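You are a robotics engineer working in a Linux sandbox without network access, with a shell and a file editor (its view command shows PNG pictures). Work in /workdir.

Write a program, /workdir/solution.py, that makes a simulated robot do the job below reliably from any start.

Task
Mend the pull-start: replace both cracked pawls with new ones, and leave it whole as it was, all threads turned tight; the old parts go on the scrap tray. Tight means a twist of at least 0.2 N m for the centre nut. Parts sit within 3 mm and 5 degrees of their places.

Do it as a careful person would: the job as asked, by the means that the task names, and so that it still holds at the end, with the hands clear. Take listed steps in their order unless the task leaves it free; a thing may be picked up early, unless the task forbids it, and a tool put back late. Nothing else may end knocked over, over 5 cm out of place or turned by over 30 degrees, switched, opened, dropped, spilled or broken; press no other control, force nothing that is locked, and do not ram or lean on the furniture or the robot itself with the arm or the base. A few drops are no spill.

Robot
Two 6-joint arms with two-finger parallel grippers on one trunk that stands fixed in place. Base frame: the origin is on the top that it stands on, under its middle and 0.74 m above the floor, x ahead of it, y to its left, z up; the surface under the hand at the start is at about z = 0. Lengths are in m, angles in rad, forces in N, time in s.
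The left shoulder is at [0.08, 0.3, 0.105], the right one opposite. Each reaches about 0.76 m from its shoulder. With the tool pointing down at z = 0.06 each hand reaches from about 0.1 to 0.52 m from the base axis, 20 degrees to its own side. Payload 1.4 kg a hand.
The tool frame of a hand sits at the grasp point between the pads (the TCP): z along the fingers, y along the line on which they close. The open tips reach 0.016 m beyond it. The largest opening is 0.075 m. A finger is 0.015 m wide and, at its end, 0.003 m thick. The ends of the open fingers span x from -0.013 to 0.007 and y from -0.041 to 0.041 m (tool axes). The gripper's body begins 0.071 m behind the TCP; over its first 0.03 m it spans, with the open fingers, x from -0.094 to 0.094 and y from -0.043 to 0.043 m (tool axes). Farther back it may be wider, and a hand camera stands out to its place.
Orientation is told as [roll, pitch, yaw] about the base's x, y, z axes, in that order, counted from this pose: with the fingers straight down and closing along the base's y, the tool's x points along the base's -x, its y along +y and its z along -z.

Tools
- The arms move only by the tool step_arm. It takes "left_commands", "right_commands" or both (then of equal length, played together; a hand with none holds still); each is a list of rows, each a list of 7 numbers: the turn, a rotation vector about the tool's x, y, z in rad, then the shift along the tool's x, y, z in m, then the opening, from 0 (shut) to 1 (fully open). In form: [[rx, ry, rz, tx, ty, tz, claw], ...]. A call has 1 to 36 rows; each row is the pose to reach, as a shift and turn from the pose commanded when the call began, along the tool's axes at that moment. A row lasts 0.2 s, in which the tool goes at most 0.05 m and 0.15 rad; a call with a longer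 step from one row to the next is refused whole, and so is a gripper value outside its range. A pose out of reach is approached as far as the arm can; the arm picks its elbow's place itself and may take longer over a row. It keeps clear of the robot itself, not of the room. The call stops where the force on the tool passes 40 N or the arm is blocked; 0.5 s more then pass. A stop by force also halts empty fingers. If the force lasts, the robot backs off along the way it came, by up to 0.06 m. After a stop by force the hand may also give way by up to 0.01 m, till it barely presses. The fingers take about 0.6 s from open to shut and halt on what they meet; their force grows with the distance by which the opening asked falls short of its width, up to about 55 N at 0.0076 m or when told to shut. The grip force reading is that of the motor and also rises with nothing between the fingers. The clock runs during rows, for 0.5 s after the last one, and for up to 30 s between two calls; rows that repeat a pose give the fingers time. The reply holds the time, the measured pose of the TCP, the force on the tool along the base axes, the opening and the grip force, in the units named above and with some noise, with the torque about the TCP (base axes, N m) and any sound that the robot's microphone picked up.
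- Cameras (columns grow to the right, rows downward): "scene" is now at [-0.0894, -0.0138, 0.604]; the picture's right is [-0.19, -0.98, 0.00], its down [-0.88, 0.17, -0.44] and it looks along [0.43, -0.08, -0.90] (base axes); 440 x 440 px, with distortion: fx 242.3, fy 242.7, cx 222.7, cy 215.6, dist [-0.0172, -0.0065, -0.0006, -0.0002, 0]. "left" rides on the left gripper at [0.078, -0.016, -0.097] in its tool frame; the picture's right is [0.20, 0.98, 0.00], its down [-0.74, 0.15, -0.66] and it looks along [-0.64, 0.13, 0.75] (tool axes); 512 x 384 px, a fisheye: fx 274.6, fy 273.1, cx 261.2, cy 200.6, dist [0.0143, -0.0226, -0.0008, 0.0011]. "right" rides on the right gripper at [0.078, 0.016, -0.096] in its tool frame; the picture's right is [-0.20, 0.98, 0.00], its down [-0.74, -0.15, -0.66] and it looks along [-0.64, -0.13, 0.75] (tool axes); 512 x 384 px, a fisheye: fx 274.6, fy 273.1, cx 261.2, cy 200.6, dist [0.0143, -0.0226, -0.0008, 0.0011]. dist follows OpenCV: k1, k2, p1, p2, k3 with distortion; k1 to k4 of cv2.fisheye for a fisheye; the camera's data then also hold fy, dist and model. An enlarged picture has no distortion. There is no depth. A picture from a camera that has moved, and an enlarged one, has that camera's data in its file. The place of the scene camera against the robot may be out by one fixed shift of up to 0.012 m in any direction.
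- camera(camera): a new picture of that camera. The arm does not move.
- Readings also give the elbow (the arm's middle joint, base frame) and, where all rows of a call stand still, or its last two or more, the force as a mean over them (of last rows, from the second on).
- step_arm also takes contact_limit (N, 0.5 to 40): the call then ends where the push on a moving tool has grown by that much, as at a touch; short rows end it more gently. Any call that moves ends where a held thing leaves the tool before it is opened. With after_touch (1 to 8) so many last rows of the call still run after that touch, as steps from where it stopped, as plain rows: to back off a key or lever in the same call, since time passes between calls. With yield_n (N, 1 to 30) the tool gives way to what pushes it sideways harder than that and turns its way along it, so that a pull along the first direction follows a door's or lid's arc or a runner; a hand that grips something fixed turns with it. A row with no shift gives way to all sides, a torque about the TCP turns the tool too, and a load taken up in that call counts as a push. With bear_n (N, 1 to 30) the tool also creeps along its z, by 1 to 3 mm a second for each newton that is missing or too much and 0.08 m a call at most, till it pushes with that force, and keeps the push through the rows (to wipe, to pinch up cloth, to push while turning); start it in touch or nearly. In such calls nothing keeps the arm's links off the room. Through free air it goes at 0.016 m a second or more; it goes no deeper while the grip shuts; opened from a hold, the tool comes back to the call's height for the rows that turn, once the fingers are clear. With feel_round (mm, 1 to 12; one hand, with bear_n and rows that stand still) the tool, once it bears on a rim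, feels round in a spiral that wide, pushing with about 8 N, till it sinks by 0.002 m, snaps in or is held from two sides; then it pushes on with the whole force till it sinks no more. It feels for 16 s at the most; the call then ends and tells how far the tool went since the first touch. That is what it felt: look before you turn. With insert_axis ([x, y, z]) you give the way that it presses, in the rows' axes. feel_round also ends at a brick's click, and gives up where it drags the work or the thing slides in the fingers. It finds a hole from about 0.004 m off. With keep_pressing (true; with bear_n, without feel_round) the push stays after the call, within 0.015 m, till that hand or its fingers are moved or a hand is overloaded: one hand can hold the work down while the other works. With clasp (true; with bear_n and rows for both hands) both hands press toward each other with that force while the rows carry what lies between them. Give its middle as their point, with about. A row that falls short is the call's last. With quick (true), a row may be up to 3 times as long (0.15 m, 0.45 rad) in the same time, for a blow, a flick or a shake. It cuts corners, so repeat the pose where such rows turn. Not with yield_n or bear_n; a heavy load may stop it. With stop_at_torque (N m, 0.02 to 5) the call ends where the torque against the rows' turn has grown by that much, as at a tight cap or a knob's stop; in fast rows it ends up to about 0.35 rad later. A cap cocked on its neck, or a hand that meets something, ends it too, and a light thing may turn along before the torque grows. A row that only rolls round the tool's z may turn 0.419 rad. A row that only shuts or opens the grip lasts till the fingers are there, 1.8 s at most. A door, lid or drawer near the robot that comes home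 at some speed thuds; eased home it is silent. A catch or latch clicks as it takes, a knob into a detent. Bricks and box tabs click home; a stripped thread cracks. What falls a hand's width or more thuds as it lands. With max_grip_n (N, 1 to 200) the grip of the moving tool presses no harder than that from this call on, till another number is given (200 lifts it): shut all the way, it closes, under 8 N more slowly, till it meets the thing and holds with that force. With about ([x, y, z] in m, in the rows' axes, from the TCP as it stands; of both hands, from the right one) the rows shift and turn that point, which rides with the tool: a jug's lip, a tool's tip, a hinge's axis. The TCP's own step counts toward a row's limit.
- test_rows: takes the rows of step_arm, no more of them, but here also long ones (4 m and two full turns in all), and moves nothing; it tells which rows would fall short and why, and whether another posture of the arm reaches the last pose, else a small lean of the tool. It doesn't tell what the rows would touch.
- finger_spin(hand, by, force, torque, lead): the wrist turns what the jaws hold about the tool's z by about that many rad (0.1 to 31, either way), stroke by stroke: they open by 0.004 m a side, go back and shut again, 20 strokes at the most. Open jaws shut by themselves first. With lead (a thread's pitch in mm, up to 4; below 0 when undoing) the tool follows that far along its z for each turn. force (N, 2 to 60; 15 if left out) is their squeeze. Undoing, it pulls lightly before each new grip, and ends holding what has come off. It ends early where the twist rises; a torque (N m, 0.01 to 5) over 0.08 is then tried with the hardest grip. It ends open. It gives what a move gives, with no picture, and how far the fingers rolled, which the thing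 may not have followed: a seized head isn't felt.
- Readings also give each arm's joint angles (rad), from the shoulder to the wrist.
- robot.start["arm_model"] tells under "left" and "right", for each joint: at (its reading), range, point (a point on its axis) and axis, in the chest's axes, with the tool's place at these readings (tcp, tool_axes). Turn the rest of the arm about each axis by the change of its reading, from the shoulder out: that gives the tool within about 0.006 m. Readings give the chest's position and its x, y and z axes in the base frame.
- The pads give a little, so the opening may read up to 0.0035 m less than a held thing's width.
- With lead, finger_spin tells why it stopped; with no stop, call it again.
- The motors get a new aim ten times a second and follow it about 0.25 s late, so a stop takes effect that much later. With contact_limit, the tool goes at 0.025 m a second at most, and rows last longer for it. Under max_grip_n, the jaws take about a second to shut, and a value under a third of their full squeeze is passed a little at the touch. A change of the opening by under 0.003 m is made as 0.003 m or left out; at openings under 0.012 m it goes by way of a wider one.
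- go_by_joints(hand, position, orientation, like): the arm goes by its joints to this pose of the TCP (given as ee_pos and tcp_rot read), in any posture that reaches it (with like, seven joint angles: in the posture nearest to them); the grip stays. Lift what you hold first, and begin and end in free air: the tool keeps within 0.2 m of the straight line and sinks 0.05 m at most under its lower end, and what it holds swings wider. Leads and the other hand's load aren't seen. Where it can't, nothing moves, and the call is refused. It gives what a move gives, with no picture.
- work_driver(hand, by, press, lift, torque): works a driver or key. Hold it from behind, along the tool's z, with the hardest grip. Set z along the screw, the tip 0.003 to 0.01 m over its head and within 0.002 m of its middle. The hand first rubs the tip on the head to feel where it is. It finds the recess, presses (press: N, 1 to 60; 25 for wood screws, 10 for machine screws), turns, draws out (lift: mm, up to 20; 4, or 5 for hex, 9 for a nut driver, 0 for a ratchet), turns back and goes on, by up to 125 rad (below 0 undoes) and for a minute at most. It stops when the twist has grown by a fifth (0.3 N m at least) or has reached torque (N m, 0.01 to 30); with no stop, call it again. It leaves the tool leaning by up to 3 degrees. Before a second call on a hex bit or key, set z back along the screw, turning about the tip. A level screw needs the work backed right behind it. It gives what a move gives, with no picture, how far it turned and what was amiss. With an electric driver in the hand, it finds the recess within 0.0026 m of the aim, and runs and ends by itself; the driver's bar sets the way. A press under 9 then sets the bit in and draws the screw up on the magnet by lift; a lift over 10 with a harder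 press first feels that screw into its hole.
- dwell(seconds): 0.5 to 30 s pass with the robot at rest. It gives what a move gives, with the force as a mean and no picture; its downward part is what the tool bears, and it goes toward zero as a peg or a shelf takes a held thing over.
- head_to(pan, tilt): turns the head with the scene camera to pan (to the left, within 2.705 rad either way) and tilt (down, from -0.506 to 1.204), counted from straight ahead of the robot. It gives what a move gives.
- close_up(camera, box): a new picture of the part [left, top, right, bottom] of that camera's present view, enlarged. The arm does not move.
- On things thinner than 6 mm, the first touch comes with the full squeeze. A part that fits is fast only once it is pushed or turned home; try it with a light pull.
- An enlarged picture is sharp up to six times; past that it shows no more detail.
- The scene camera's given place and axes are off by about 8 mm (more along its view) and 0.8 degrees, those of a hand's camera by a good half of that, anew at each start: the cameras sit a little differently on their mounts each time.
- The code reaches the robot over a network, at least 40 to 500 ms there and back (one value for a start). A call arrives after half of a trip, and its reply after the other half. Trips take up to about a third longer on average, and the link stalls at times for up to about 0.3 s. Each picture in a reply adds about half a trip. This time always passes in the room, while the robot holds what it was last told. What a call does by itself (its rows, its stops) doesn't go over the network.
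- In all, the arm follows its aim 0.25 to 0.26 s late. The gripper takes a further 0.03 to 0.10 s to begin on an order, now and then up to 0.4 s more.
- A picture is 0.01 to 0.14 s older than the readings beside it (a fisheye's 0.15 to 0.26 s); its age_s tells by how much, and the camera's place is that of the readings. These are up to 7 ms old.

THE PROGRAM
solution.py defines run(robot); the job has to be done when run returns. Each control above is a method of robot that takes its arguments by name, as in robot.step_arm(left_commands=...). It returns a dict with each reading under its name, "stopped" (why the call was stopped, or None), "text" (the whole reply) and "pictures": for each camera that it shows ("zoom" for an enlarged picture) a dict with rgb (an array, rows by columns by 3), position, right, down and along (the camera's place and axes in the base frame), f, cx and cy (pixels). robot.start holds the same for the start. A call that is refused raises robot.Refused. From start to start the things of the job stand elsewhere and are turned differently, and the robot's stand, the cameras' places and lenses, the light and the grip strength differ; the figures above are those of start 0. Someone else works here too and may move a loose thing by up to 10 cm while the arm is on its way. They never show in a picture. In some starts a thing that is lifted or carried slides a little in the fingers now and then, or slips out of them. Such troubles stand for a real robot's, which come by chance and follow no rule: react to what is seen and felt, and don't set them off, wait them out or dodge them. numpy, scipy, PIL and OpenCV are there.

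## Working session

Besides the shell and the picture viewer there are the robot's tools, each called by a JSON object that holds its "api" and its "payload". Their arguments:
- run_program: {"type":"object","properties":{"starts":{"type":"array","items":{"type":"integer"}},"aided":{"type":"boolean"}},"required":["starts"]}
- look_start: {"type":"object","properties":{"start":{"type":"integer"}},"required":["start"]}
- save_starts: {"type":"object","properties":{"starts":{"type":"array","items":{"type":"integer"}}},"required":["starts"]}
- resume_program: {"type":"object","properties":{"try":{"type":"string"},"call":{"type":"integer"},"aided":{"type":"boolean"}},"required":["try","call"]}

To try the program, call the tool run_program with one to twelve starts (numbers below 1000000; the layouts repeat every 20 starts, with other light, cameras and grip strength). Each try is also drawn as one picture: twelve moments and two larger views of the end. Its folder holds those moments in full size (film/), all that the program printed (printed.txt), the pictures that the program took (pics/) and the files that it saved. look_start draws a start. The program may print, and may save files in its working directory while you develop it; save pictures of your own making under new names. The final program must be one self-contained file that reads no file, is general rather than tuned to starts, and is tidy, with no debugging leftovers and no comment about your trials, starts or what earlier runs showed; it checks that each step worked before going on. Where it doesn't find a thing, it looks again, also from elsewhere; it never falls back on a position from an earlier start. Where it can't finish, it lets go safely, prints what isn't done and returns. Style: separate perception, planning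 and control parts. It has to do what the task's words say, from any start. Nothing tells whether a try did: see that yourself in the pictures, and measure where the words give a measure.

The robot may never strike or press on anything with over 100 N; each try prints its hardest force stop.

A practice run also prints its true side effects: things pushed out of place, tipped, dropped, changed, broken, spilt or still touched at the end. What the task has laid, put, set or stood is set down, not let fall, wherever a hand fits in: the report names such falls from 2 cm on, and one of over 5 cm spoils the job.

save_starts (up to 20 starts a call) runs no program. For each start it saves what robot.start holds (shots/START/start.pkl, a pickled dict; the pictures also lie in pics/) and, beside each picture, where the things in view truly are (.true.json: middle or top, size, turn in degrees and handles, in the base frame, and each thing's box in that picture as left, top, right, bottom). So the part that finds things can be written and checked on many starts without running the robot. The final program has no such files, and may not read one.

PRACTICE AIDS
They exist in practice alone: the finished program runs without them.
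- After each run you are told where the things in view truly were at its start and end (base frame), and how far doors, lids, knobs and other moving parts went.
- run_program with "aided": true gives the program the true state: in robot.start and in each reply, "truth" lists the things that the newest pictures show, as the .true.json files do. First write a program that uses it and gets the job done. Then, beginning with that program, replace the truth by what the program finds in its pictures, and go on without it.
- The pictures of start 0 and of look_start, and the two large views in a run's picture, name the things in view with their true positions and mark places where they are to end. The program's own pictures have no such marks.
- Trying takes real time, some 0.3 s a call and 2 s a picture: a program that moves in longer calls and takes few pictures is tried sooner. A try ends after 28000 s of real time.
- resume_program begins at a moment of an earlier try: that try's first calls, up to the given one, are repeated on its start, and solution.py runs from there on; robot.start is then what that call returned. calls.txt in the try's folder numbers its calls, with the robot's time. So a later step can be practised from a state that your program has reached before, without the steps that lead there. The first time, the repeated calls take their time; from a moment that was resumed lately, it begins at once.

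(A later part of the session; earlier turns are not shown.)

```bash
cd /workdir && cat src/40_arm.py
```

```text
# ---------------------------------------------------------------------------------------------
# Control: the arms
# ---------------------------------------------------------------------------------------------

JOINTS = [0, 1, 3, 4, 5, 6]        # the third of the seven readings belongs to no joint


class Linkage:
    """An arm's geometry, as the robot's own readings have it."""

    def __init__(self, start, side):
        model, chest = start["arm_model"][side], np.array(start["chest position"])
        self.rest = np.array(model["at"])[JOINTS]
        self.limits = np.array(model["range"])[JOINTS]
        self.points = np.array(model["point"])[JOINTS] + chest
        self.axes = unit(np.array(model["axis"])[JOINTS])
        self.tool = pose_of(square_up(np.array(model["tool_axes"]).T), np.array(model["tcp"]) + chest)

    def chain(self, joints):
        """The tool's pose, and a point on each joint's axis with that axis."""
        pose, points, axes = np.eye(4), np.empty((6, 3)), np.empty((6, 3))
        for n, (point, axis, angle) in enumerate(zip(self.points, self.axes, joints - self.rest)):
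            points[n], axes[n] = carry(pose, point), pose[:3, :3] @ axis
            step = turn(axis * angle)
            step[:3, 3] = point - step[:3, :3] @ point
            pose = pose @ step
        return pose @ self.tool, points, axes

    def pose(self, joints):
        return self.chain(joints)[0]

    def jacobian(self, joints):
        pose, points, axes = self.chain(joints)
        return np.vstack([axes.T, np.cross(axes, pose[:3, 3] - points).T])

    def weight_torques(self, joints):
        """Roughly what the arm's own weight asks of each joint, in N m."""
        pose, points, axes = self.chain(joints)
        middles = np.vstack([(points[1:4] + points[2:5]) / 2, points[5], carry(pose, (-0.03, 0, -0.1))])
        weights = np.outer([1.4, 1.0, 0.45, 0.4, 0.8], -9.81 * UP)
        return np.array([np.cross(middles[max(n - 1, 0):] - points[n], weights[max(n - 1, 0):]).sum(0)
                         @ axes[n] for n in range(6)])

    def solve(self, goal, joints, pose=None):
        """The joint angles near these that bring the tool to the goal, or None."""
        for _ in range(25):
            now = (pose or self.pose)(joints)
            miss = np.r_[to_twist(goal @ inverse(now))[:3], goal[:3, 3] - now[:3, 3]]
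            if np.abs(miss).max() < 1e-5:
                return joints
            jacobian = self.jacobian(joints)
            step = np.linalg.solve(jacobian.T @ jacobian + 1e-6 * np.eye(6), jacobian.T @ miss)
            joints = joints + step / max(1.0, np.abs(step).max() / 0.5)
        return None

    def refine(self, joints, told):
        """The joint angles that agree best with their own coarse readings and the tool's."""
        now, weights = self.pose(joints), 1 / spread(0.06, 0.08)
        miss = np.r_[to_twist(told @ inverse(now))[:3], told[:3, 3] - now[:3, 3]]
        system = np.vstack([weights[:, None] * self.jacobian(joints), np.eye(6) / (0.07 * DEG)])
        return joints + np.linalg.lstsq(system, np.r_[weights * miss, np.zeros(6)], rcond=None)[0]

    def margin(self, joints):
        return min((joints - self.limits[:, 0]).min(), (self.limits[:, 1] - joints).min())


class Calibration:
    """A Kalman filter for where the tool truly is, given the joints' readings.

    Its state: the joints' zero errors, their give under weight, the pose of the arm's foot, the
    pose of the hand on the wrist, and a small drift that only holds near the last sighting.
    """
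    DRIFT = spread([0.12, 0.12, 0.25], 0.4)

    def __init__(self, linkage):
        self.linkage = linkage
        self.state = np.r_[np.zeros(6), np.array([0, 0.1, 0.15, 1.1, 0.8, 0]) * DEG, np.zeros(18)]
        self.cover = np.diag(np.r_[np.full(6, 1.8 * DEG), np.array([0.01, 0.1, 0.15, 0.4, 0.5, 0.01]) * DEG,
                                   spread([0.4, 0.4, 1.0], [10, 10, 3]), spread(0.4, 1.0), self.DRIFT] ** 2)

    def pose(self, joints, state=None):
        zero, give, foot, hand, drift = np.split(self.state if state is None else state, 5)
        bent = joints + zero + give * self.linkage.weight_torques(joints)
        return from_twist(foot) @ self.linkage.pose(bent) @ from_twist(hand + drift)

    def _slopes(self, joints):
        back = inverse(self.pose(joints))
        return np.stack([to_twist(back @ self.pose(joints, self.state + nudge))
                         for nudge in np.eye(30) * 1e-6], -1) / 1e-6

    def doubt(self, joints):
        """The covariance of the tool's pose, in its own axes."""
        slopes = self._slopes(joints)
        return slopes @ self.cover @ slopes.T

    def moved(self, joint_travel):
        keep = 0.9 * np.exp(-joint_travel / 0.3)
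        self.state[24:] *= keep
        self.cover[24:] *= keep
        self.cover[:, 24:] *= keep
        self.cover[24:, 24:] += (1 - keep ** 2) * np.diag(self.DRIFT ** 2)

    def sighted(self, joints, tool, cover):
        """Takes in a measured pose of the tool, with its covariance in the tool's axes."""
        slopes = self._slopes(joints)
        miss = to_twist(inverse(self.pose(joints)) @ tool)
        gain = self.cover @ slopes.T @ np.linalg.inv(slopes @ self.cover @ slopes.T + cover)
        self.state += gain @ miss
        self.cover = (np.eye(30) - gain @ slopes) @ self.cover


def twist_map(pose):
    """Turns a twist in the axes of a frame at this pose into the same motion in the outer axes."""
    rotation = pose[:3, :3]
    return np.block([[rotation, np.zeros((3, 3))], [np.cross(pose[:3, 3], rotation.T).T, rotation]])


class Arm:
    """One arm: moves its tool to true poses, leading each joint by as much as its friction holds."""
    ROWS, ROW_SHIFT, ROW_TURN = 36, 30 * MM, 0.12

    def __init__(self, robot, side):
        self.robot, self.side = robot, side
        self.linkage = Linkage(robot.start, side)
        self.calibration = Calibration(self.linkage)
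        self.joints = self.linkage.rest
        self.read(robot.start)
        self.aim = self.joints
        self.claw = 1.0
        self.lead = np.outer([-1, 1], [0.006, 0.007, 0.007, 0.007, 0.005, 0.008])
        self.told_mount = inverse(self.told) @ View(robot.start["pictures"][side]).told_pose
        self.mount = self.told_mount

    def read(self, reply):
        self.reply = reply
        self.told = (shift(*reply[self.side + "_ee_pos"])
                     @ pose_of(Rotation.from_euler("xyz", reply[self.side + "_tcp_rot"]).as_matrix())
                     @ POINTING_DOWN)
        joints = self.linkage.refine(np.array(reply[self.side + "_joint angles"])[JOINTS], self.told)
        self.calibration.moved(np.abs(joints - self.joints).max())
        self.joints = joints
        self.opening = reply[self.side + "_grip_width"]
        self.force = np.array(reply[self.side + "_ft_force"])
        self.moment = np.array(reply[self.side + "_moment"])
        return reply

    @property
    def pose(self):
        return self.calibration.pose(self.joints)

    @property
    def neutral(self):
        return self.lead.mean(0)

    @property
    def foot(self):
        return shift(*self.linkage.points[0, :2])

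    def bearing(self, pose):
        """The direction in which a pose lies from the arm's foot."""
        return np.arctan2(pose[1, 3] - self.foot[1, 3], pose[0, 3] - self.foot[0, 3])

    def roll(self, tool):
        """How far a downward tool is turned away from its bearing."""
        return wrap(yaw_of(tool @ POINTING_DOWN) - self.bearing(tool))

    def solve(self, goal, near=None):
        """Joint angles for a true pose; the wrist is first turned the way that stays in its range."""
        if near is None:
            near = self.linkage.rest + np.r_[self.bearing(goal) * self.linkage.axes[0, 2], 0, 0, 0, 0,
                                             self.roll(goal) * self.linkage.axes[5, 2]]
        return self.linkage.solve(goal, near, self.calibration.pose)

    def margin(self, goal):
        """How far the joints stay from their limits at this pose."""
        hopeful = apart(goal, self.foot) < 0.6 and abs(self.roll(goal)) < 135 * DEG
        joints = self.solve(goal) if hopeful else None
        return -1.0 if joints is None else self.linkage.margin(joints)

    def within_limits(self, joints):
        return np.clip(joints, *(self.linkage.limits + [0.003, -0.003]).T)

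    def play(self, aims, claws=None, **options):
        """Sends joint aims, a row each."""
        claws = [self.claw] * len(aims) if claws is None else claws
        for first in range(0, len(aims), self.ROWS):
            back = inverse(self.linkage.pose(self.aim))
            part = [self.within_limits(aim) for aim in aims[first:first + self.ROWS]]
            rows = [[float(value) for value in np.r_[to_twist(back @ self.linkage.pose(aim)), claw]]
                    for aim, claw in zip(part, claws[first:])]
            before = self.joints  # DEV
            wall = time.time()  # DEV
            self.read(self.robot.step_arm(**{self.side + "_commands": rows}, **options))
            self.aim, self.claw = part[-1], rows[-1][6]
            record("play", wall=time.time() - wall, now=wall, side=self.side, before=before, aims=np.array(part), q=self.joints, F=self.force, M=self.moment, w=self.opening, lead=self.lead.copy(), t=self.reply["time_s"], stopped=self.reply["stopped"], text=self.reply["text"], pose=self.pose)  # DEV
            if self.reply["stopped"]:
                self.aim = self.joints
                return False
        return True

    def route(self, goal, pace=1.0, since=None):
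        """Joint angles, a row apart, along the straight way to the goal."""
        since = self.joints if since is None else since
        start, end = self.calibration.pose(since), self.solve(goal)
        if end is None or self.linkage.margin(end) < -0.2:
            raise Trouble(f"the {self.side} arm cannot reach a place")
        length = np.linalg.norm(goal[:3, 3] - start[:3, 3])
        rows = int(max(length / self.ROW_SHIFT / pace, 1))
        while True:
            route = [since]
            for share in np.arange(1, rows + 1) / rows:
                near = since + share * (end - since)
                pose = self.calibration.pose(near)
                pose[:3, 3] = start[:3, 3] + share * (goal[:3, 3] - start[:3, 3])
                joints = self.solve(pose, near)
                route.append(near if joints is None else joints)
            excess = self.longest_step(route)
            if excess <= 1 or rows > 3 * self.ROWS:
                return route[1:]
            rows = int(rows * excess) + 1

    def longest_step(self, route):
        """The longest step along a route, as a share of what a row may take."""
        poses = [self.linkage.pose(self.within_limits(joints)) for joints in route]
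        steps = np.array([to_twist(inverse(a) @ b) for a, b in zip(poses, poses[1:])])
        return max(np.linalg.norm(steps[:, :3], axis=1).max() / self.ROW_TURN,
                   np.linalg.norm(steps[:, 3:], axis=1).max() / (1.3 * self.ROW_SHIFT))

    def led(self, route):
        """The aims that take the joints along a route in spite of their friction, and their last ways."""
        way, aims = np.zeros(6), []
        for step, joints in zip(np.diff([self.joints] + route, axis=0), route):
            way = np.where(np.abs(step) > 0.0004, np.sign(step), way)
            aims.append(joints + self.neutral + way * (self.lead[1] - self.neutral))
        return aims, way

    def follow(self, route, opening=None, free=True):
        """Runs through the joint angles and comes to rest on the last, with the motors slack."""
        aims, way = self.led(route)
        aims += [aims[-1]] * 2 + [route[-1] + self.neutral]
        done = self.play(aims, None if opening is None else [opening / FULL_OPENING] * len(aims))
        short = self.within_limits(route[-1]) - self.joints
        if done and free and np.abs(short).max() > 0.04:
            self.aim = self.joints + self.neutral
        elif done and free:
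            learnt = 0.6 * np.clip(short, -0.006, 0.006) * np.array([way < 0, way > 0])
            self.lead = np.clip(self.lead + learnt, [[-0.022], [-0.004]], [[0.004], [0.022]])
        return done

    def move(self, goal, opening=None, pace=1.0):
        """Moves straight through free air."""
        return self.follow(self.route(goal, pace), opening)

    def home_in(self, goal, within):
        """Corrects the pose till the tool point is that near the goal."""
        for _ in range(5):
            miss = to_twist(inverse(self.pose) @ goal)
            askew = np.linalg.norm(miss[:3]) > 0.8 * DEG
            if np.linalg.norm(miss[3:]) < within and not askew:
                break
            if askew or np.linalg.norm(miss[3:]) > 5 * MM:
                route = self.route(goal)
            else:
                step = np.linalg.solve(self.linkage.jacobian(self.joints)[3:, :3], goal[:3, 3] - self.pose[:3, 3])
                route = [self.joints + np.r_[step, 0, 0, 0]]
            if not self.follow(route):
                break
        note("   home", _, dm(to_twist(inverse(self.pose) @ goal)))  # DEV

    def lower(self, goal, pace=0.15):
        """Goes down to a pose where it may meet something; returns by how much it stays above it."""
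        near = raised(goal, 12 * MM)
        route = self.route(near, 0.3) if self.pose[2, 3] > near[2, 3] + 8 * MM else []
        self.follow(route + self.route(goal, pace, route[-1] if route else None), free=False)
        return self.pose[2, 3] - goal[2, 3]

    def set_opening(self, opening, **options):
        self.play([self.aim] * 2, [opening / FULL_OPENING] * 2, **options)
```

```bash
cd /workdir && cat src/50_eyes.py
```

```text
# ---------------------------------------------------------------------------------------------
# Perception: looking with the head and with the hands
# ---------------------------------------------------------------------------------------------

SURE = 0.6                         # the share of an outline that has to agree with the picture


def blobs(mask, least):
    """The pixels (column, row) of each connected patch, the largest first."""
    labels, count = ndimage.label(mask)
    sizes = np.bincount(labels.ravel(), minlength=count + 1)
    order = [n for n in np.argsort(-sizes) if n and sizes[n] >= least]
    return [np.argwhere(labels == n)[:, ::-1] for n in order[:12]]


def is_green(view):
    r, g, b = np.moveaxis(view.rgb, -1, 0)
    return (g - b > 0.3 * g) & (g - r > 0.12 * g) & (g > 25)


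def recognise(view, bench, kind, guess, hidden=None):
    """The best fit of a thing that lies about as guessed: level, or else leaning on something."""
    outline = kind.outline
    far = view.pose[2, 3] > 0.4
    best = outline.match(view, guess, spread([0.2, 0.2, 10], [5, 5, 0.3 if far else 3]), hidden=hidden)
    if kind is TRAY:
        return best
    depth, outward = bench.inside_board(guess[:3, 3])
    ways = [(outward, 0.03)] if abs(depth) < outline.radius + 5 * MM else []
    if best.support < SURE:
        ways += [(np.array([np.cos(angle), np.sin(angle), 0]), 0.15) for angle in TURN[::30]]
    level_support = best.support
    for way, lead in ways:
        leaning = shift(*guess[:3, 3]) @ turn(np.cross(UP, way) * 20 * DEG) @ pose_of(guess[:3, :3])
        fit = outline.match(view, leaning, spread(10, [5, 5, 3]), hidden=hidden, first_reach=2.5)
        if fit.support > max(best.support, level_support + lead):
            best = fit
    return best


class Camera:
    """Takes whole and enlarged pictures."""

    def __init__(self, robot, name):
        self.robot, self.name = robot, name
        self.whole = View(robot.start["pictures"][name])

    def take(self):
        self.whole = View(self.robot.camera(camera=self.name)["pictures"][self.name])
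        return self.whole

    def enlarge(self, point, radius):
        """A close-up round a point of the last whole picture."""
        size = self.whole.size
        half = np.clip(radius / MM * self.whole.pixels_per_mm(shift(*point)), size[0] / 12, size[1] / 2 - 1)
        middle = np.clip(self.whole.pixels(np.array(point)), half, size - half)
        box = [int(value) for value in np.r_[middle - half, middle + half]]
        view = View(self.robot.close_up(camera=self.name, box=box)["pictures"]["zoom"])
        view.pose = self.whole.pose @ inverse(self.whole.told_pose) @ view.told_pose
        record("view", name=self.name, view=pack(view))  # DEV
        return view


class Head(Camera):
    """The scene camera, whose pose is put right by the rim."""

    def __init__(self, robot):
        super().__init__(robot, "scene")
        self.error = np.eye(4)

    def take(self):
        view = super().take()
        view.pose = view.told_pose @ self.error
        return view

    def find_housing(self):
        """The pose of the housing, level and with its foot on the table's plane."""
        view = self.take()
        patches = blobs(ndimage.binary_closing(is_green(view), iterations=2), 60)
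        for patch in patches[:4]:
            points = view.on_level(patch, Rim.height)[:, :2]
            low, high = points.min(0), points.max(0)
            if not 0.11 < (high - low).max() < 0.24:
                continue
            close = self.enlarge(np.r_[(low + high) / 2, Rim.height], 0.115)
            fit = self._fit_rim(close, (low + high) / 2)
            if fit.support > 0.6:
                housing = flat(*fit.pose[:2, 3], 0, yaw_of(fit.pose))
                self.error = inverse(close.told_pose) @ housing @ inverse(fit.pose) @ close.pose
                view.pose = view.told_pose @ self.error
                return housing
        return None

    def look_round(self, attempt):
        """Turns the head a little, to see from elsewhere."""
        pan, tilt = (-0.3, 1.1) if attempt % 2 else (0.15, 1.0)
        self.robot.head_to(pan=pan, tilt=tilt)

    def find(self, bench, kind, near, known):
        """Yields the poses of things of a kind, other than the known ones, starting near a pose."""
        self.take()
        tiles = [bench.board @ shift(x, y, BOARD_TOP) for x in (-0.13, 0.09) for y in (-0.26, 0, 0.26)]
        for tile in sorted(tiles, key=lambda tile: apart(tile, near)):
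            view = self.whole if kind is TRAY else self.enlarge(tile[:3, 3], 0.16)
            for guess in kind.outline.search(view, tile, 0.14):
                if any(apart(guess, pose) < 0.015 for pose in known):
                    continue
                guess = self._grounded(bench, kind, view, guess)
                if recognise(view, bench, kind, guess).support < 0.7 * SURE:
                    continue
                fit = recognise(self.enlarge(guess[:3, 3], 1.5 * kind.outline.radius), bench, kind, guess)
                note("head", kind.name, dm(to_twist(fit.pose)), round(fit.support, 2))  # DEV
                if fit.support > SURE and not any(apart(fit.pose, pose) < 0.012 for pose in known):
                    known = known + [fit.pose]
                    yield fit.pose

    @staticmethod
    def _grounded(bench, kind, view, guess):
        """The guess, slid along the line of sight onto what it can lie on."""
        pixel = view.pixels(kind.outline.middle, guess)
        for height in (REEL_TOP, BOARD_TOP, 0.0):
            point = view.on_level(pixel, height + kind.outline.middle[2]) - kind.outline.middle
            if bench.floor(point)[0] > height - 3 * MM:
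                break
        return flat(*point, yaw_of(guess))

    @staticmethod
    def _fit_rim(view, middle):
        points = view.on_level(np.argwhere(is_green(view))[:, ::-1], Rim.height)[:, :2]
        for width in (0.03, 0.015, 0.008, 0.005):
            offsets = points - middle
            miss = np.linalg.norm(offsets, axis=1) - (Rim.inner + Rim.outer) / 2
            near = np.abs(miss) < width
            if near.sum() < 50:
                return Fit(np.eye(4), None, 0.0, 0)
            middle = middle + np.linalg.lstsq(unit(offsets[near]), miss[near], rcond=None)[0]
        lugs = ((points - middle) @ [1, 1j])[(miss > 0.008) & (miss < 0.025)]
        third = np.angle(np.sum(unit(lugs[:, None]) ** 3)) / 3
        fits = [RIM.fit(view, flat(*middle, 0, third + k * 120 * DEG), spread(1.5, 12), (8, 5, 3, 2))
                for k in range(3)]
        # Of the three lugs, the first is the one with the green rope guide beyond it.
        guide = [sample(view.shade("green"), view.pixels([[[0.096, 0, 0.028]]], fit.pose)).item() for fit in fits]
        return fits[int(np.argmax(guide))]


class Hand(Camera):
    """An arm's camera.  Each whole picture that shows the rim corrects the arm's calibration."""

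    def __init__(self, arm, bench):
        super().__init__(arm.robot, arm.side)
        self.arm, self.bench, self.housing = arm, bench, bench.housing
        self.calibrated = False

    def hidden(self):
        return behind_fingers(self.whole.pose @ inverse(self.arm.mount), self.arm.opening, self.whole.pose[:3, 3])

    def find_fingers(self, view, reach):
        """Measures where the camera sits on the hand; false if the fingers are not made out."""
        view.pose, fingers = self.arm.mount, Fingers(self.arm.opening)
        start, _ = fingers.slide(view, np.eye(4), reach)
        fit = fingers.fit(view, start, spread(0.3, 5), (6, 4, 3, 2), np.eye(4))
        note("fingers", self.name, dm(to_twist(fit.pose)), round(fit.support, 2))  # DEV
        if fit.support > 0.75:
            self.arm.mount = inverse(fit.pose) @ self.arm.mount
        return fit.support > 0.75

    def look(self):
        """A whole picture; true if the rim in it has put the arm's pose right."""
        arm, view = self.arm, self.take()
        view.pose = arm.pose @ arm.mount
        seen = self._sight_rim(view)
        view.pose = arm.pose @ arm.mount
        record("view", name=self.name, view=pack(view), joints=arm.joints, opening=arm.opening, mount=arm.mount, seen=seen)  # DEV
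        return seen

    def locate(self, thing):
        """Sees just where a thing lies that should be near the fingers."""
        if not self.look() and thing.carrier is self.housing:
            raise Lost(self.housing)
        kind, hidden = thing.kind, self.hidden()
        view = self.enlarge(carry(thing.pose, kind.outline.middle), kind.outline.radius + 18 * MM)
        for guess in kind.outline.search(view, thing.pose, 18 * MM, hidden)[:3]:
            fit = recognise(view, self.bench, kind, guess, hidden)
            note("locate", kind.name, dm(to_twist(inverse(thing.pose) @ fit.pose)), round(fit.support, 2))  # DEV
            record("fit", what="locate", name=kind.name, guess=thing.pose, pose=fit.pose, support=fit.support, housing=self.housing.pose)  # DEV
            if fit.support > SURE:
                carrier = None if kind is TRAY else self.bench.floor(fit.pose[:3, 3])[1]
                thing.settle(fit.pose if carrier or kind is TRAY else self._sight_floor(fit.pose), carrier)
                return
        raise Lost(thing)

    def measure_held(self, part):
        """Sees, after a look, how the part sits between the pads; false if it is not made out."""
        outline, hidden = part.kind.outline, self.hidden()
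        view = self.enlarge(carry(part.pose, outline.middle), outline.radius + 10 * MM)
        square = turn(UP * (0 if outline.period else yaw_of(inverse(part.local) @ POINTING_DOWN)))
        expected = part.pose @ square
        fits = []
        for pitch in np.array([0, 12, -12, 25, -25]) * DEG:
            start = expected @ turn([0, pitch, 0])
            for pose in (start, outline.slide(view, start, 7 * view.pixels_per_mm(start), hidden)[0]):
                fits.append(outline.match(view, pose, spread([0.7, 6, 0.7], [3, 0.5, 3]), start, hidden, 2.5))
            fit = max(fits, key=lambda fit: fit.support)
            if fit.support > 0.8:
                break
        note("held", part.kind.name, len(fits), dm(to_twist(inverse(expected) @ fit.pose)), round(fit.support, 2))  # DEV
        record("fit", what="held", name=part.kind.name, guess=expected, pose=fit.pose, support=fit.support, housing=self.housing.pose)  # DEV
        if fit.support > SURE:
            part.settle(fit.pose @ inverse(square), self.arm)
        return fit.support > SURE

    def _sight_floor(self, pose):
        """Puts the arm's height right by a part that lies flat; returns the part's pose as it then is."""
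        arm, point = self.arm, pose[:3, 3]
        miss, tool = self.bench.floor(point)[0] - point[2], arm.pose
        if tilt_of(pose) > 3 * DEG or abs(miss) > 8 * MM or abs(self.bench.inside_board(point)[0]) < 0.012:
            return pose
        to_tool = twist_map(inverse(tool) @ shift(*point))
        arm.calibration.sighted(arm.joints, raised(tool, miss),
                                to_tool @ np.diag(spread(20, [200, 200, 0.8]) ** 2) @ to_tool.T)
        note("   floor", round(miss / MM, 1), dm(to_twist(inverse(tool) @ arm.pose)))  # DEV
        return arm.pose @ inverse(tool) @ pose

    def _sight_rim(self, view):
        arm, housing = self.arm, self.housing.pose
        tool = arm.pose
        if self.housing.touched and self.calibrated and apart(tool, housing) > 0.1:
            return False
        to_housing = twist_map(inverse(housing) @ tool)
        doubt = np.sqrt(np.diag(to_housing @ arm.calibration.doubt(arm.joints) @ to_housing.T))
        if self.housing.touched:
            doubt = np.hypot(doubt, spread([0, 0, 4], [3, 3, 0]))
        unsure = 3 * doubt[3:].max() / MM * view.pixels_per_mm(housing)
        start = housing
        if unsure > 4:
            start, _ = RIM.slide(view, housing, min(unsure, 45), self.hidden())
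        reaches = (9, 6, 4, 2.5, 1.5) if unsure > 8 else (5, 3, 1.5)
        fit = RIM.fit(view, start, 2 * doubt + spread(0.2, 1), reaches, housing, self.hidden(), noise=0.5)
        note("rim", self.name, round(unsure, 1), fit.count, round(fit.support, 2), dm(to_twist(inverse(tool) @ housing @ inverse(fit.pose) @ tool)))  # DEV
        if fit.count < 50 or fit.support < 0.6:
            return False
        if self.housing.touched:
            axis = carry(fit.pose, (0, 0, Rim.height))
            housing = self.housing.pose = flat(*axis[:2], 0, yaw_of(fit.pose))
            self.housing.touched = False
        to_tool = np.linalg.inv(to_housing)
        cover = to_tool @ np.linalg.inv(fit.information + np.diag(spread(20, 100) ** -2.0)) @ to_tool.T
        arm.calibration.sighted(arm.joints, housing @ inverse(fit.pose) @ tool,
                                cover + np.diag(spread(0.05, 0.05) ** 2))
        record("sighting", side=self.name, joints=arm.joints, tool=housing @ inverse(fit.pose) @ tool, cover=cover)  # DEV
        return True
```

```bash
cd /workdir && cat src/60_planner.py src/80_nut.py src/90_job.py
```

```text
# ---------------------------------------------------------------------------------------------
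# Planning: where parts may go, and which hand takes them there in which grip
# ---------------------------------------------------------------------------------------------

HOVER = 27 * MM                    # how high over its grip a hand looks at a part
PLAY = 11 * MM                     # by how much the fingers open wider than a part


class Seat:
    """A part's place on the housing, which it reaches down a pin or the stud."""

    def __init__(self, bench, local, post_top):
        self.carrier, self.local, self.post_top = bench.housing, local, post_top

    @property
    def pose(self):
        return self.carrier.pose @ self.local

    def poses(self, part):
        return [self.pose]

    def holds(self, part):
        miss = inverse(self.pose) @ part.pose
        askew = abs(yaw_of(miss)) if part.kind.outline.period else 0
        return (apart(miss, np.eye(4)) < 2 * MM and abs(miss[2, 3]) < 3 * MM
                and askew < 3 * DEG and tilt_of(miss) < 4 * DEG)


class TrayFloor:
    """The two halves of the scrap tray."""

    def __init__(self, bench):
        self.bench, self.carrier = bench, bench.tray

    def poses(self, part):
        tray = levelled(self.carrier.pose, np.zeros(3))
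        others = [thing.pose for thing in self.bench.things if thing.carrier is self.carrier and thing is not part]
        spots = [tray @ shift(x, 0, TRAY_FLOOR) for x in (-24 * MM, 24 * MM)]
        free = [spot for spot in spots if all(apart(spot, other) > 0.03 for other in others)]
        return [spot @ turn(UP * yaw) for spot in free or spots for yaw in TURN[::15]]

    def holds(self, part):
        return part.carrier is self.carrier


class Clearing:
    """Free spots on the board, those near a favourite point first."""

    def __init__(self, bench, favourite):
        self.bench, self.favourite, self.carrier = bench, shift(*favourite), None

    def spots(self, part):
        bench, room = self.bench, part.kind.outline.radius + 0.02
        terrain = bench.terrain(room, without=part)
        grid = np.stack(np.meshgrid(np.arange(-0.1, 0.19, 0.015), np.arange(-0.33, 0.34, 0.015), BOARD_TOP), -1)
        points = carry(bench.board, grid.reshape(-1, 3))
        points = points[terrain.under(points) < BOARD_TOP + MM]
        spots = []
        for point in sorted(points, key=lambda point: apart(shift(*point), self.favourite)):
            if bench.inside_board(point)[0] > room - 0.01 and all(apart(shift(*point), spot) > 0.04 for spot in spots):
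                spots.append(shift(*point))
                yield spots[-1]

    def poses(self, part):
        return [spot @ turn(UP * yaw) for spot in islice(self.spots(part), 1) for yaw in TURN[::20]]

    def holds(self, part):
        return part.carrier is None


Leg = namedtuple("Leg", "ease hand grip stop final")


class Planner:
    """Rates grips by how far the joints stay from their limits, and joins them into legs."""
    AMPLE, FAIR, LEAST = 0.3, 0.13, 0.0

    def __init__(self, bench, hands):
        self.bench, self.hands = bench, hands
        self.middle = Clearing(bench, (bench.board[0, 3] - 0.05, 0, 0))

    @staticmethod
    def grips(kind):
        """The tool's poses in a part's axes, each with what speaks against it."""
        yaws = (0, np.pi) if kind.outline.period else TURN[::15]
        return [(raised(flat(*kind.grip, yaw), 6.5 * MM * abs(np.sin(lean))) @ POINTING_DOWN
                 @ turn([0, lean, 0]) @ shift(z=-TIP), 0.35 * abs(lean))
                for lean in np.array([0, 10, -10, 20, -20]) * DEG for yaw in yaws]

    def ease(self, hand, tool, kind, terrain):
        """The joints' margin at a grip, or -1 where the hand has no room."""
        if terrain.clearance(carry(tool, hand_points(kind.width + PLAY))) < 0:
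            return -1.0
        margin = hand.arm.margin(raised(tool, HOVER))
        return min(margin, self.AMPLE) - 0.02 * abs(hand.arm.roll(tool))

    def _rate(self, part, poses, terrain, seated=False):
        """The ease of each pose of the part, hand and grip.  A pawl is seated with its hole in view."""
        kind = part.kind
        return np.array([[[-1.0 if seated and kind.outline.period and grip[0, 0] > 0
                           else self.ease(hand, pose @ grip, kind, terrain) - drawback
                           for grip, drawback in self.grips(kind)] for hand in self.hands] for pose in poses])

    def lying(self, part):
        """The pose by which a part is gripped: level, and over the board's edge if it leans on that."""
        pose = levelled(part.pose, part.kind.grip)
        if tilt_of(part.pose) > 8 * DEG:
            pose[2, 3] = max(pose[2, 3], BOARD_TOP + 2 * MM - part.kind.grip[2])
        return pose

    def leg(self, part, destination, at_work):
        """How to take a part to its destination, or else to a spot from which it can get there."""
        terrain, seated = self.bench.terrain(2 * MM, without=part), isinstance(destination, Seat)
        goals = destination.poses(part)
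        here = self._rate(part, [self.lying(part)], terrain)[0]
        here[[hand is not at_work for hand in self.hands]] -= 0.02
        there = self._rate(part, goals, terrain, seated)
        best = self._best(part, np.minimum(here, there), goals, True)
        if seated and tilt_of(part.pose) > 8 * DEG:
            best = best._replace(ease=min(best.ease, self.LEAST))
        for spot in islice(self.middle.spots(part), 4):
            if best.ease > self.FAIR:
                break
            stops = [spot @ turn(UP * yaw) for yaw in TURN[::10]]
            between = self._rate(part, stops, terrain)
            onward = np.minimum(between, there.max(0)).max((1, 2))
            relay = self._best(part, np.minimum(np.minimum(here, between), onward[:, None, None]), stops, False)
            if relay.ease > best.ease + 0.03:
                best = relay
        if best.ease < self.LEAST:
            raise Trouble(f"no hand has room and reach for the {part.kind.name}")
        return best

    def _best(self, part, eases, stops, final):
        if not len(stops):
            return Leg(-1.0, None, None, None, final)
        stop, hand, grip = np.unravel_index(np.argmax(eases), eases.shape)
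        return Leg(eases.max(), self.hands[hand], self.grips(part.kind)[grip][0], stops[stop], final)

    def release_pose(self, hand, part, poses):
        """Of these poses of a held part, the one that the hand reaches best as it holds it, or None."""
        terrain = self.bench.terrain(2 * MM, without=part)
        eases = [self.ease(hand, pose @ inverse(part.local), part.kind, terrain) for pose in poses]
        return poses[int(np.argmax(eases))] if max(eases, default=-1) > -0.05 else None

    def way(self, arm, goal, part=None, opening=None):
        """Joint angles to the goal that pass over whatever is in between, and no higher than need be."""
        terrain = self.bench.terrain(8 * MM, without=part)
        terrain.heights = terrain.heights.clip(BOARD_TOP + 0.024)    # loose things may have been moved
        points = hand_points(arm.opening if opening is None else max(arm.opening, opening))
        if part is not None:
            points = np.vstack([points, carry(part.local, part.underside())])
        poses = [arm.calibration.pose(joints) for joints in [arm.joints] + arm.route(goal, 0.8)]
        if apart(poses[0], goal) < 6 * MM and len(poses) < 4:
            return arm.route(goal)
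        needs = []
        for start, end in zip(poses, poses[1:]):
            between = [blend(start, end, share) for share in (0, 0.33, 0.67, 1)]
            needs.append(max(pose[2, 3] - terrain.clearance(carry(pose, points)) for pose in between) + 6 * MM)
        needs = np.minimum(ndimage.maximum_filter1d(needs + needs[-1:], 3, mode="nearest"), 0.2)
        route = [arm.joints]
        for number, (pose, need) in enumerate(zip(poses, needs)):
            lift = max(need - pose[2, 3], 0) if need < 0.2 else 0
            if number or lift:
                route += arm.route(raised(pose, lift), 1.0 if number else 0.4, route[-1])
            if lift and number in (0, len(poses) - 1):
                route.append(route[-1])
        return route[1:] + arm.route(goal, 0.5, route[-1])


# ---------------------------------------------------------------------------------------------
# Control: turning the centre nut
# ---------------------------------------------------------------------------------------------

class NutTurner:
    """Turns the nut on its stud in strokes of the wrist, following the thread and the housing."""
    SWING = 115 * DEG              # the wrist's roll to either side
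    FAST, SLOW = 0.38, 0.1         # rad a row
    SHUT, OPEN = NUT.width - 5 * MM, NUT.width + 15 * MM
    TIGHT = 0.4                    # N m

    def __init__(self, handler):
        self.handler, self.bench = handler, handler.bench
        self.nut, self.housing = self.bench.nut, self.bench.housing
        self.hand = None

    def tool(self, roll, height):
        """The tool's pose on the nut, when the nut's foot is at this height."""
        housing = self.housing.pose
        return flat(*housing[:2, 3], height + NUT.grip[2] + TIP, self.hand.arm.bearing(housing) + roll) @ POINTING_DOWN

    def sweep(self, start, end, height, rise, step):
        """Aims for a roll about the stud that begins and ends gently."""
        arm, rows = self.hand.arm, int(abs(end - start) / step) + 2
        shares = np.r_[(np.arange(rows - 1) + 0.5) / (rows - 1), 1]
        route = [arm.solve(self.tool(start + share * (end - start), height + share * rise)) for share in shares]
        if any(joints is None for joints in route):
            raise Trouble("the nut is out of reach")
        return arm.led(route)[0]

    def ready(self, roll):
        """Brings the open fingers round the nut at this roll; returns the height of the nut's foot."""
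        handler, nut = self.handler, self.nut
        self.hand = min(handler.hands, key=lambda hand: apart(hand.arm.foot, self.housing.pose))
        handler.use(self.hand)
        arm = self.hand.arm
        if apart(arm.pose, self.housing.pose) > 8 * MM or arm.pose[2, 3] > self.tool(0, nut.pose[2, 3])[2, 3] + 8 * MM:
            handler.travel(self.hand, raised(self.tool(roll, nut.pose[2, 3]), 0.02), self.OPEN)
            self.measure()
            arm.move(self.tool(roll, nut.pose[2, 3]), pace=0.3)
        else:
            aims = [arm.joints + arm.neutral] * 2 + self.sweep(arm.roll(arm.pose), roll, nut.pose[2, 3], 0, self.FAST)
            arm.play(aims + aims[-1:], [self.OPEN / FULL_OPENING] * (len(aims) + 1), quick=True)
        self.measure()
        arm.home_in(self.tool(roll, nut.pose[2, 3]), 1.5 * MM)
        return nut.pose[2, 3]

    def measure(self):
        """Sees where the housing has crept to, and how high the nut is on the stud."""
        if not self.hand.look():
            raise Lost(self.housing)
        view = self.hand.enlarge(carry(self.nut.pose, NUT.outline.middle), 0.025)
        fit = NUT.outline.match(view, self.nut.pose, spread(0.3, [0.3, 0.3, 3]), hidden=self.hand.hidden(), first_reach=2.5)
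        note("   nut at", dm(to_twist(inverse(self.housing.pose) @ fit.pose))[[0, 1, 3, 4, 5]], round(fit.support, 2), "housing", dm(to_twist(inverse(self.bench.board) @ self.housing.pose))[2:5])  # DEV
        record("fit", what="nut", name="nut", guess=self.nut.pose, pose=fit.pose, support=fit.support, housing=self.housing.pose)  # DEV
        if fit.support < 0.5:
            raise Lost(self.nut)
        self.nut.local = shift(z=fit.pose[2, 3])

    def stroke(self, way, step, press=0.0, **options):
        """One stroke, counterclockwise if way is 1; false if it was stopped.  The fingers stay shut."""
        height = self.ready(-way * self.SWING)
        arm, rise = self.hand.arm, way * PITCH * self.SWING / np.pi
        arm.set_opening(self.SHUT, max_grip_n=200)
        if arm.opening < NUT.width - 3.5 * MM:
            raise Lost(self.nut)
        aims = self.sweep(-way * self.SWING, way * self.SWING, height - press, rise, step)
        self.housing.touched = True
        done = arm.play(aims + aims[-1:], quick=True, **options)
        self.nut.local = shift(z=height + rise * done)
        note("stroke", way, step, done, "roll", round(arm.roll(arm.pose) / DEG), "F", arm.force, "M", arm.moment, round(arm.opening / MM, 1), arm.reply["stopped"])  # DEV
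        return done

    def comes_off(self):
        """Pulls lightly at the gripped nut and tells whether it follows."""
        arm = self.hand.arm
        arm.play([arm.joints + arm.neutral])
        before = arm.pose
        arm.play(arm.led([arm.solve(raised(before, 4 * MM))])[0] * 2)
        note("   pull", round((arm.pose[2, 3] - before[2, 3]) / MM, 1), arm.force)  # DEV
        return arm.pose[2, 3] - before[2, 3] > 1.5 * MM

    def undo(self):
        """One stroke outward; true when the nut has come off and is in the hand."""
        if self.nut.carrier is not self.housing or apart(self.nut.pose, self.housing.pose) > 5 * MM:
            return True
        self.stroke(1, self.FAST)
        if self.nut.pose[2, 3] < THREAD_START[2, 3] - 2 * PITCH or not self.comes_off():
            return False
        arm = self.hand.arm
        self.nut.settle(levelled(arm.pose @ shift(z=TIP) @ POINTING_DOWN, np.zeros(3)) @ shift(*-NUT.grip), arm)
        arm.set_opening(0, max_grip_n=Handler.GRIP_FORCE)
        arm.follow(arm.route(raised(arm.pose, STUD_TOP + 7 * MM - self.nut.pose[2, 3]), 0.15), free=False)
        self.handler.check_hold(self.hand)
        self.hand.look()
        return True

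    def do_up(self):
        """One stroke inward; true when the nut has met its seat and has been tightened."""
        left = self.nut.pose[2, 3] - NUT_SEAT[2, 3]
        starting = left > THREAD_START[2, 3] - NUT_SEAT[2, 3] - PITCH
        if left > 2.5 * MM:
            done = self.stroke(-1, self.FAST * (0.5 if starting else 1), 3 * MM * starting, stop_at_torque=0.25)
        else:
            done = self.stroke(-1, self.SLOW, stop_at_torque=0.12)
        return not done and left < 3 * MM and self.tighten()

    def tighten(self):
        """Twists on in small steps, bearing down so that the housing stays put, till the twist is enough."""
        arm = self.hand.arm
        if arm.roll(arm.pose) < 25 * DEG - self.SWING:
            return False
        start = arm.solve(raised(arm.pose, -8 * MM), arm.joints) + arm.neutral
        start[5] = arm.joints[5]
        for lead in np.arange(0.04, 0.35, 0.025):
            arm.play([start - np.eye(6)[5] * lead * arm.linkage.axes[5, 2]] * 3)
            note("   tighten", round(lead, 3), "lag", round((arm.aim - arm.joints)[5], 3), "F", arm.force, "M", arm.moment, arm.reply["stopped"])  # DEV
            if abs(arm.moment[2]) > self.TIGHT:
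                break
        twist = abs(arm.moment[2])
        arm.play([arm.joints + arm.neutral] * 2)
        return twist > self.TIGHT


# ---------------------------------------------------------------------------------------------
# Planning: the steps of the job
# ---------------------------------------------------------------------------------------------

class Job:
    """The steps in the leaflet's order."""

    def __init__(self, robot):
        self.head = Head(robot)
        self.arms = [Arm(robot, side) for side in ("left", "right")]
        self.bench = self.handler = self.turner = None

    def steps(self):
        return [("find the parts", self.take_stock),
                ("undo the centre nut", self.undo_nut),
                ("set the nut aside", lambda: self.set_aside(self.bench.nut)),
                ("take the washer off", lambda: self.set_aside(self.bench.washer)),
                ("take the retainer off", lambda: self.set_aside(self.bench.retainer)),
                ("scrap the first cracked pawl", lambda: self.scrap(0)),
                ("scrap the second cracked pawl", lambda: self.scrap(1)),
                ("fit the first new pawl", lambda: self.fit(self.bench.new_pawls[0], PAWL_SEATS[1], PIN_TOP)),
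                ("fit the second new pawl", lambda: self.fit(self.bench.new_pawls[1], PAWL_SEATS[0], PIN_TOP)),
                ("fit the retainer", lambda: self.fit(self.bench.retainer, RETAINER_SEAT, STUD_TOP)),
                ("fit the washer", lambda: self.fit(self.bench.washer, WASHER_SEAT, STUD_TOP)),
                ("start the nut", lambda: self.fit(self.bench.nut, THREAD_START, STUD_TOP)),
                ("tighten the nut", self.tighten_nut)]

    def take_stock(self):
        for arm in self.arms:
            route = arm.route(raised(arm.pose, 0.075) @ turn([0, -25 * DEG, 0]))
            arm.follow(route + arm.route(parking_pose(arm), since=route[-1]))
        for attempt in range(3):
            if attempt:
                self.head.look_round(attempt)
            pose = self.head.find_housing()
            if pose is None:
                continue
            bench = self.bench = Bench(pose)
            beside = pose @ shift(0, -0.2)
            trays = list(islice(self.head.find(bench, TRAY, beside, []), 1))
            pawls = list(islice(self.head.find(bench, NEW_PAWL, beside @ shift(-0.1), []), 2))
            if trays and len(pawls) == 2:
                bench.tray, bench.new_pawls = Thing(TRAY, trays[0]), [Thing(NEW_PAWL, pawl) for pawl in pawls]
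                self.handler = Handler(self.head, self.arms, bench)
                self.turner = NutTurner(self.handler)
                return
        raise Trouble("the pull-start, the scrap tray and two new pawls are not all to be seen")

    def undo_nut(self):
        self.handler.persist(self.turner.undo, 20)

    def set_aside(self, part):
        self.handler.bring(part, Clearing(self.bench, carry(self.bench.board, (0.02, 0.17, 0))))

    def scrap(self, number):
        self.handler.bring(self.bench.old_pawls[number], TrayFloor(self.bench))

    def fit(self, part, local, post_top):
        self.handler.bring(part, Seat(self.bench, local, post_top))

    def tighten_nut(self):
        self.handler.persist(self.turner.do_up, 24)

    def clear_hands(self):
        """Sets down what is held, lets go and takes the hands away."""
        hand = self.handler and self.handler.at_work
        if hand:
            part = self.handler.load(hand)
            if part is not None:
                self.handler.set_aside(hand, part)
            hand.arm.set_opening(max(hand.arm.opening, NUT.width + PLAY))
            self.handler.park()


def run(robot):
    job = Job(robot)
    job, first = resumed(job, robot)  # DEV
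    steps = job.steps()
    for number, (name, step) in enumerate(steps):
        if skip(job, number, first, name): continue  # DEV
        try:
            step()
        except (Trouble, robot.Refused) as trouble:
            print(f"Could not {name}: {trouble}.")
            print("Not done: " + "; ".join(name for name, _ in steps[number:]) + ".")
            break
    else:
        print("Both pawls are replaced and the nut is tight.")
    try:
        job.clear_hands()
    except (Trouble, robot.Refused) as trouble:
        print(f"Could not take the hands clear: {trouble}.")
```

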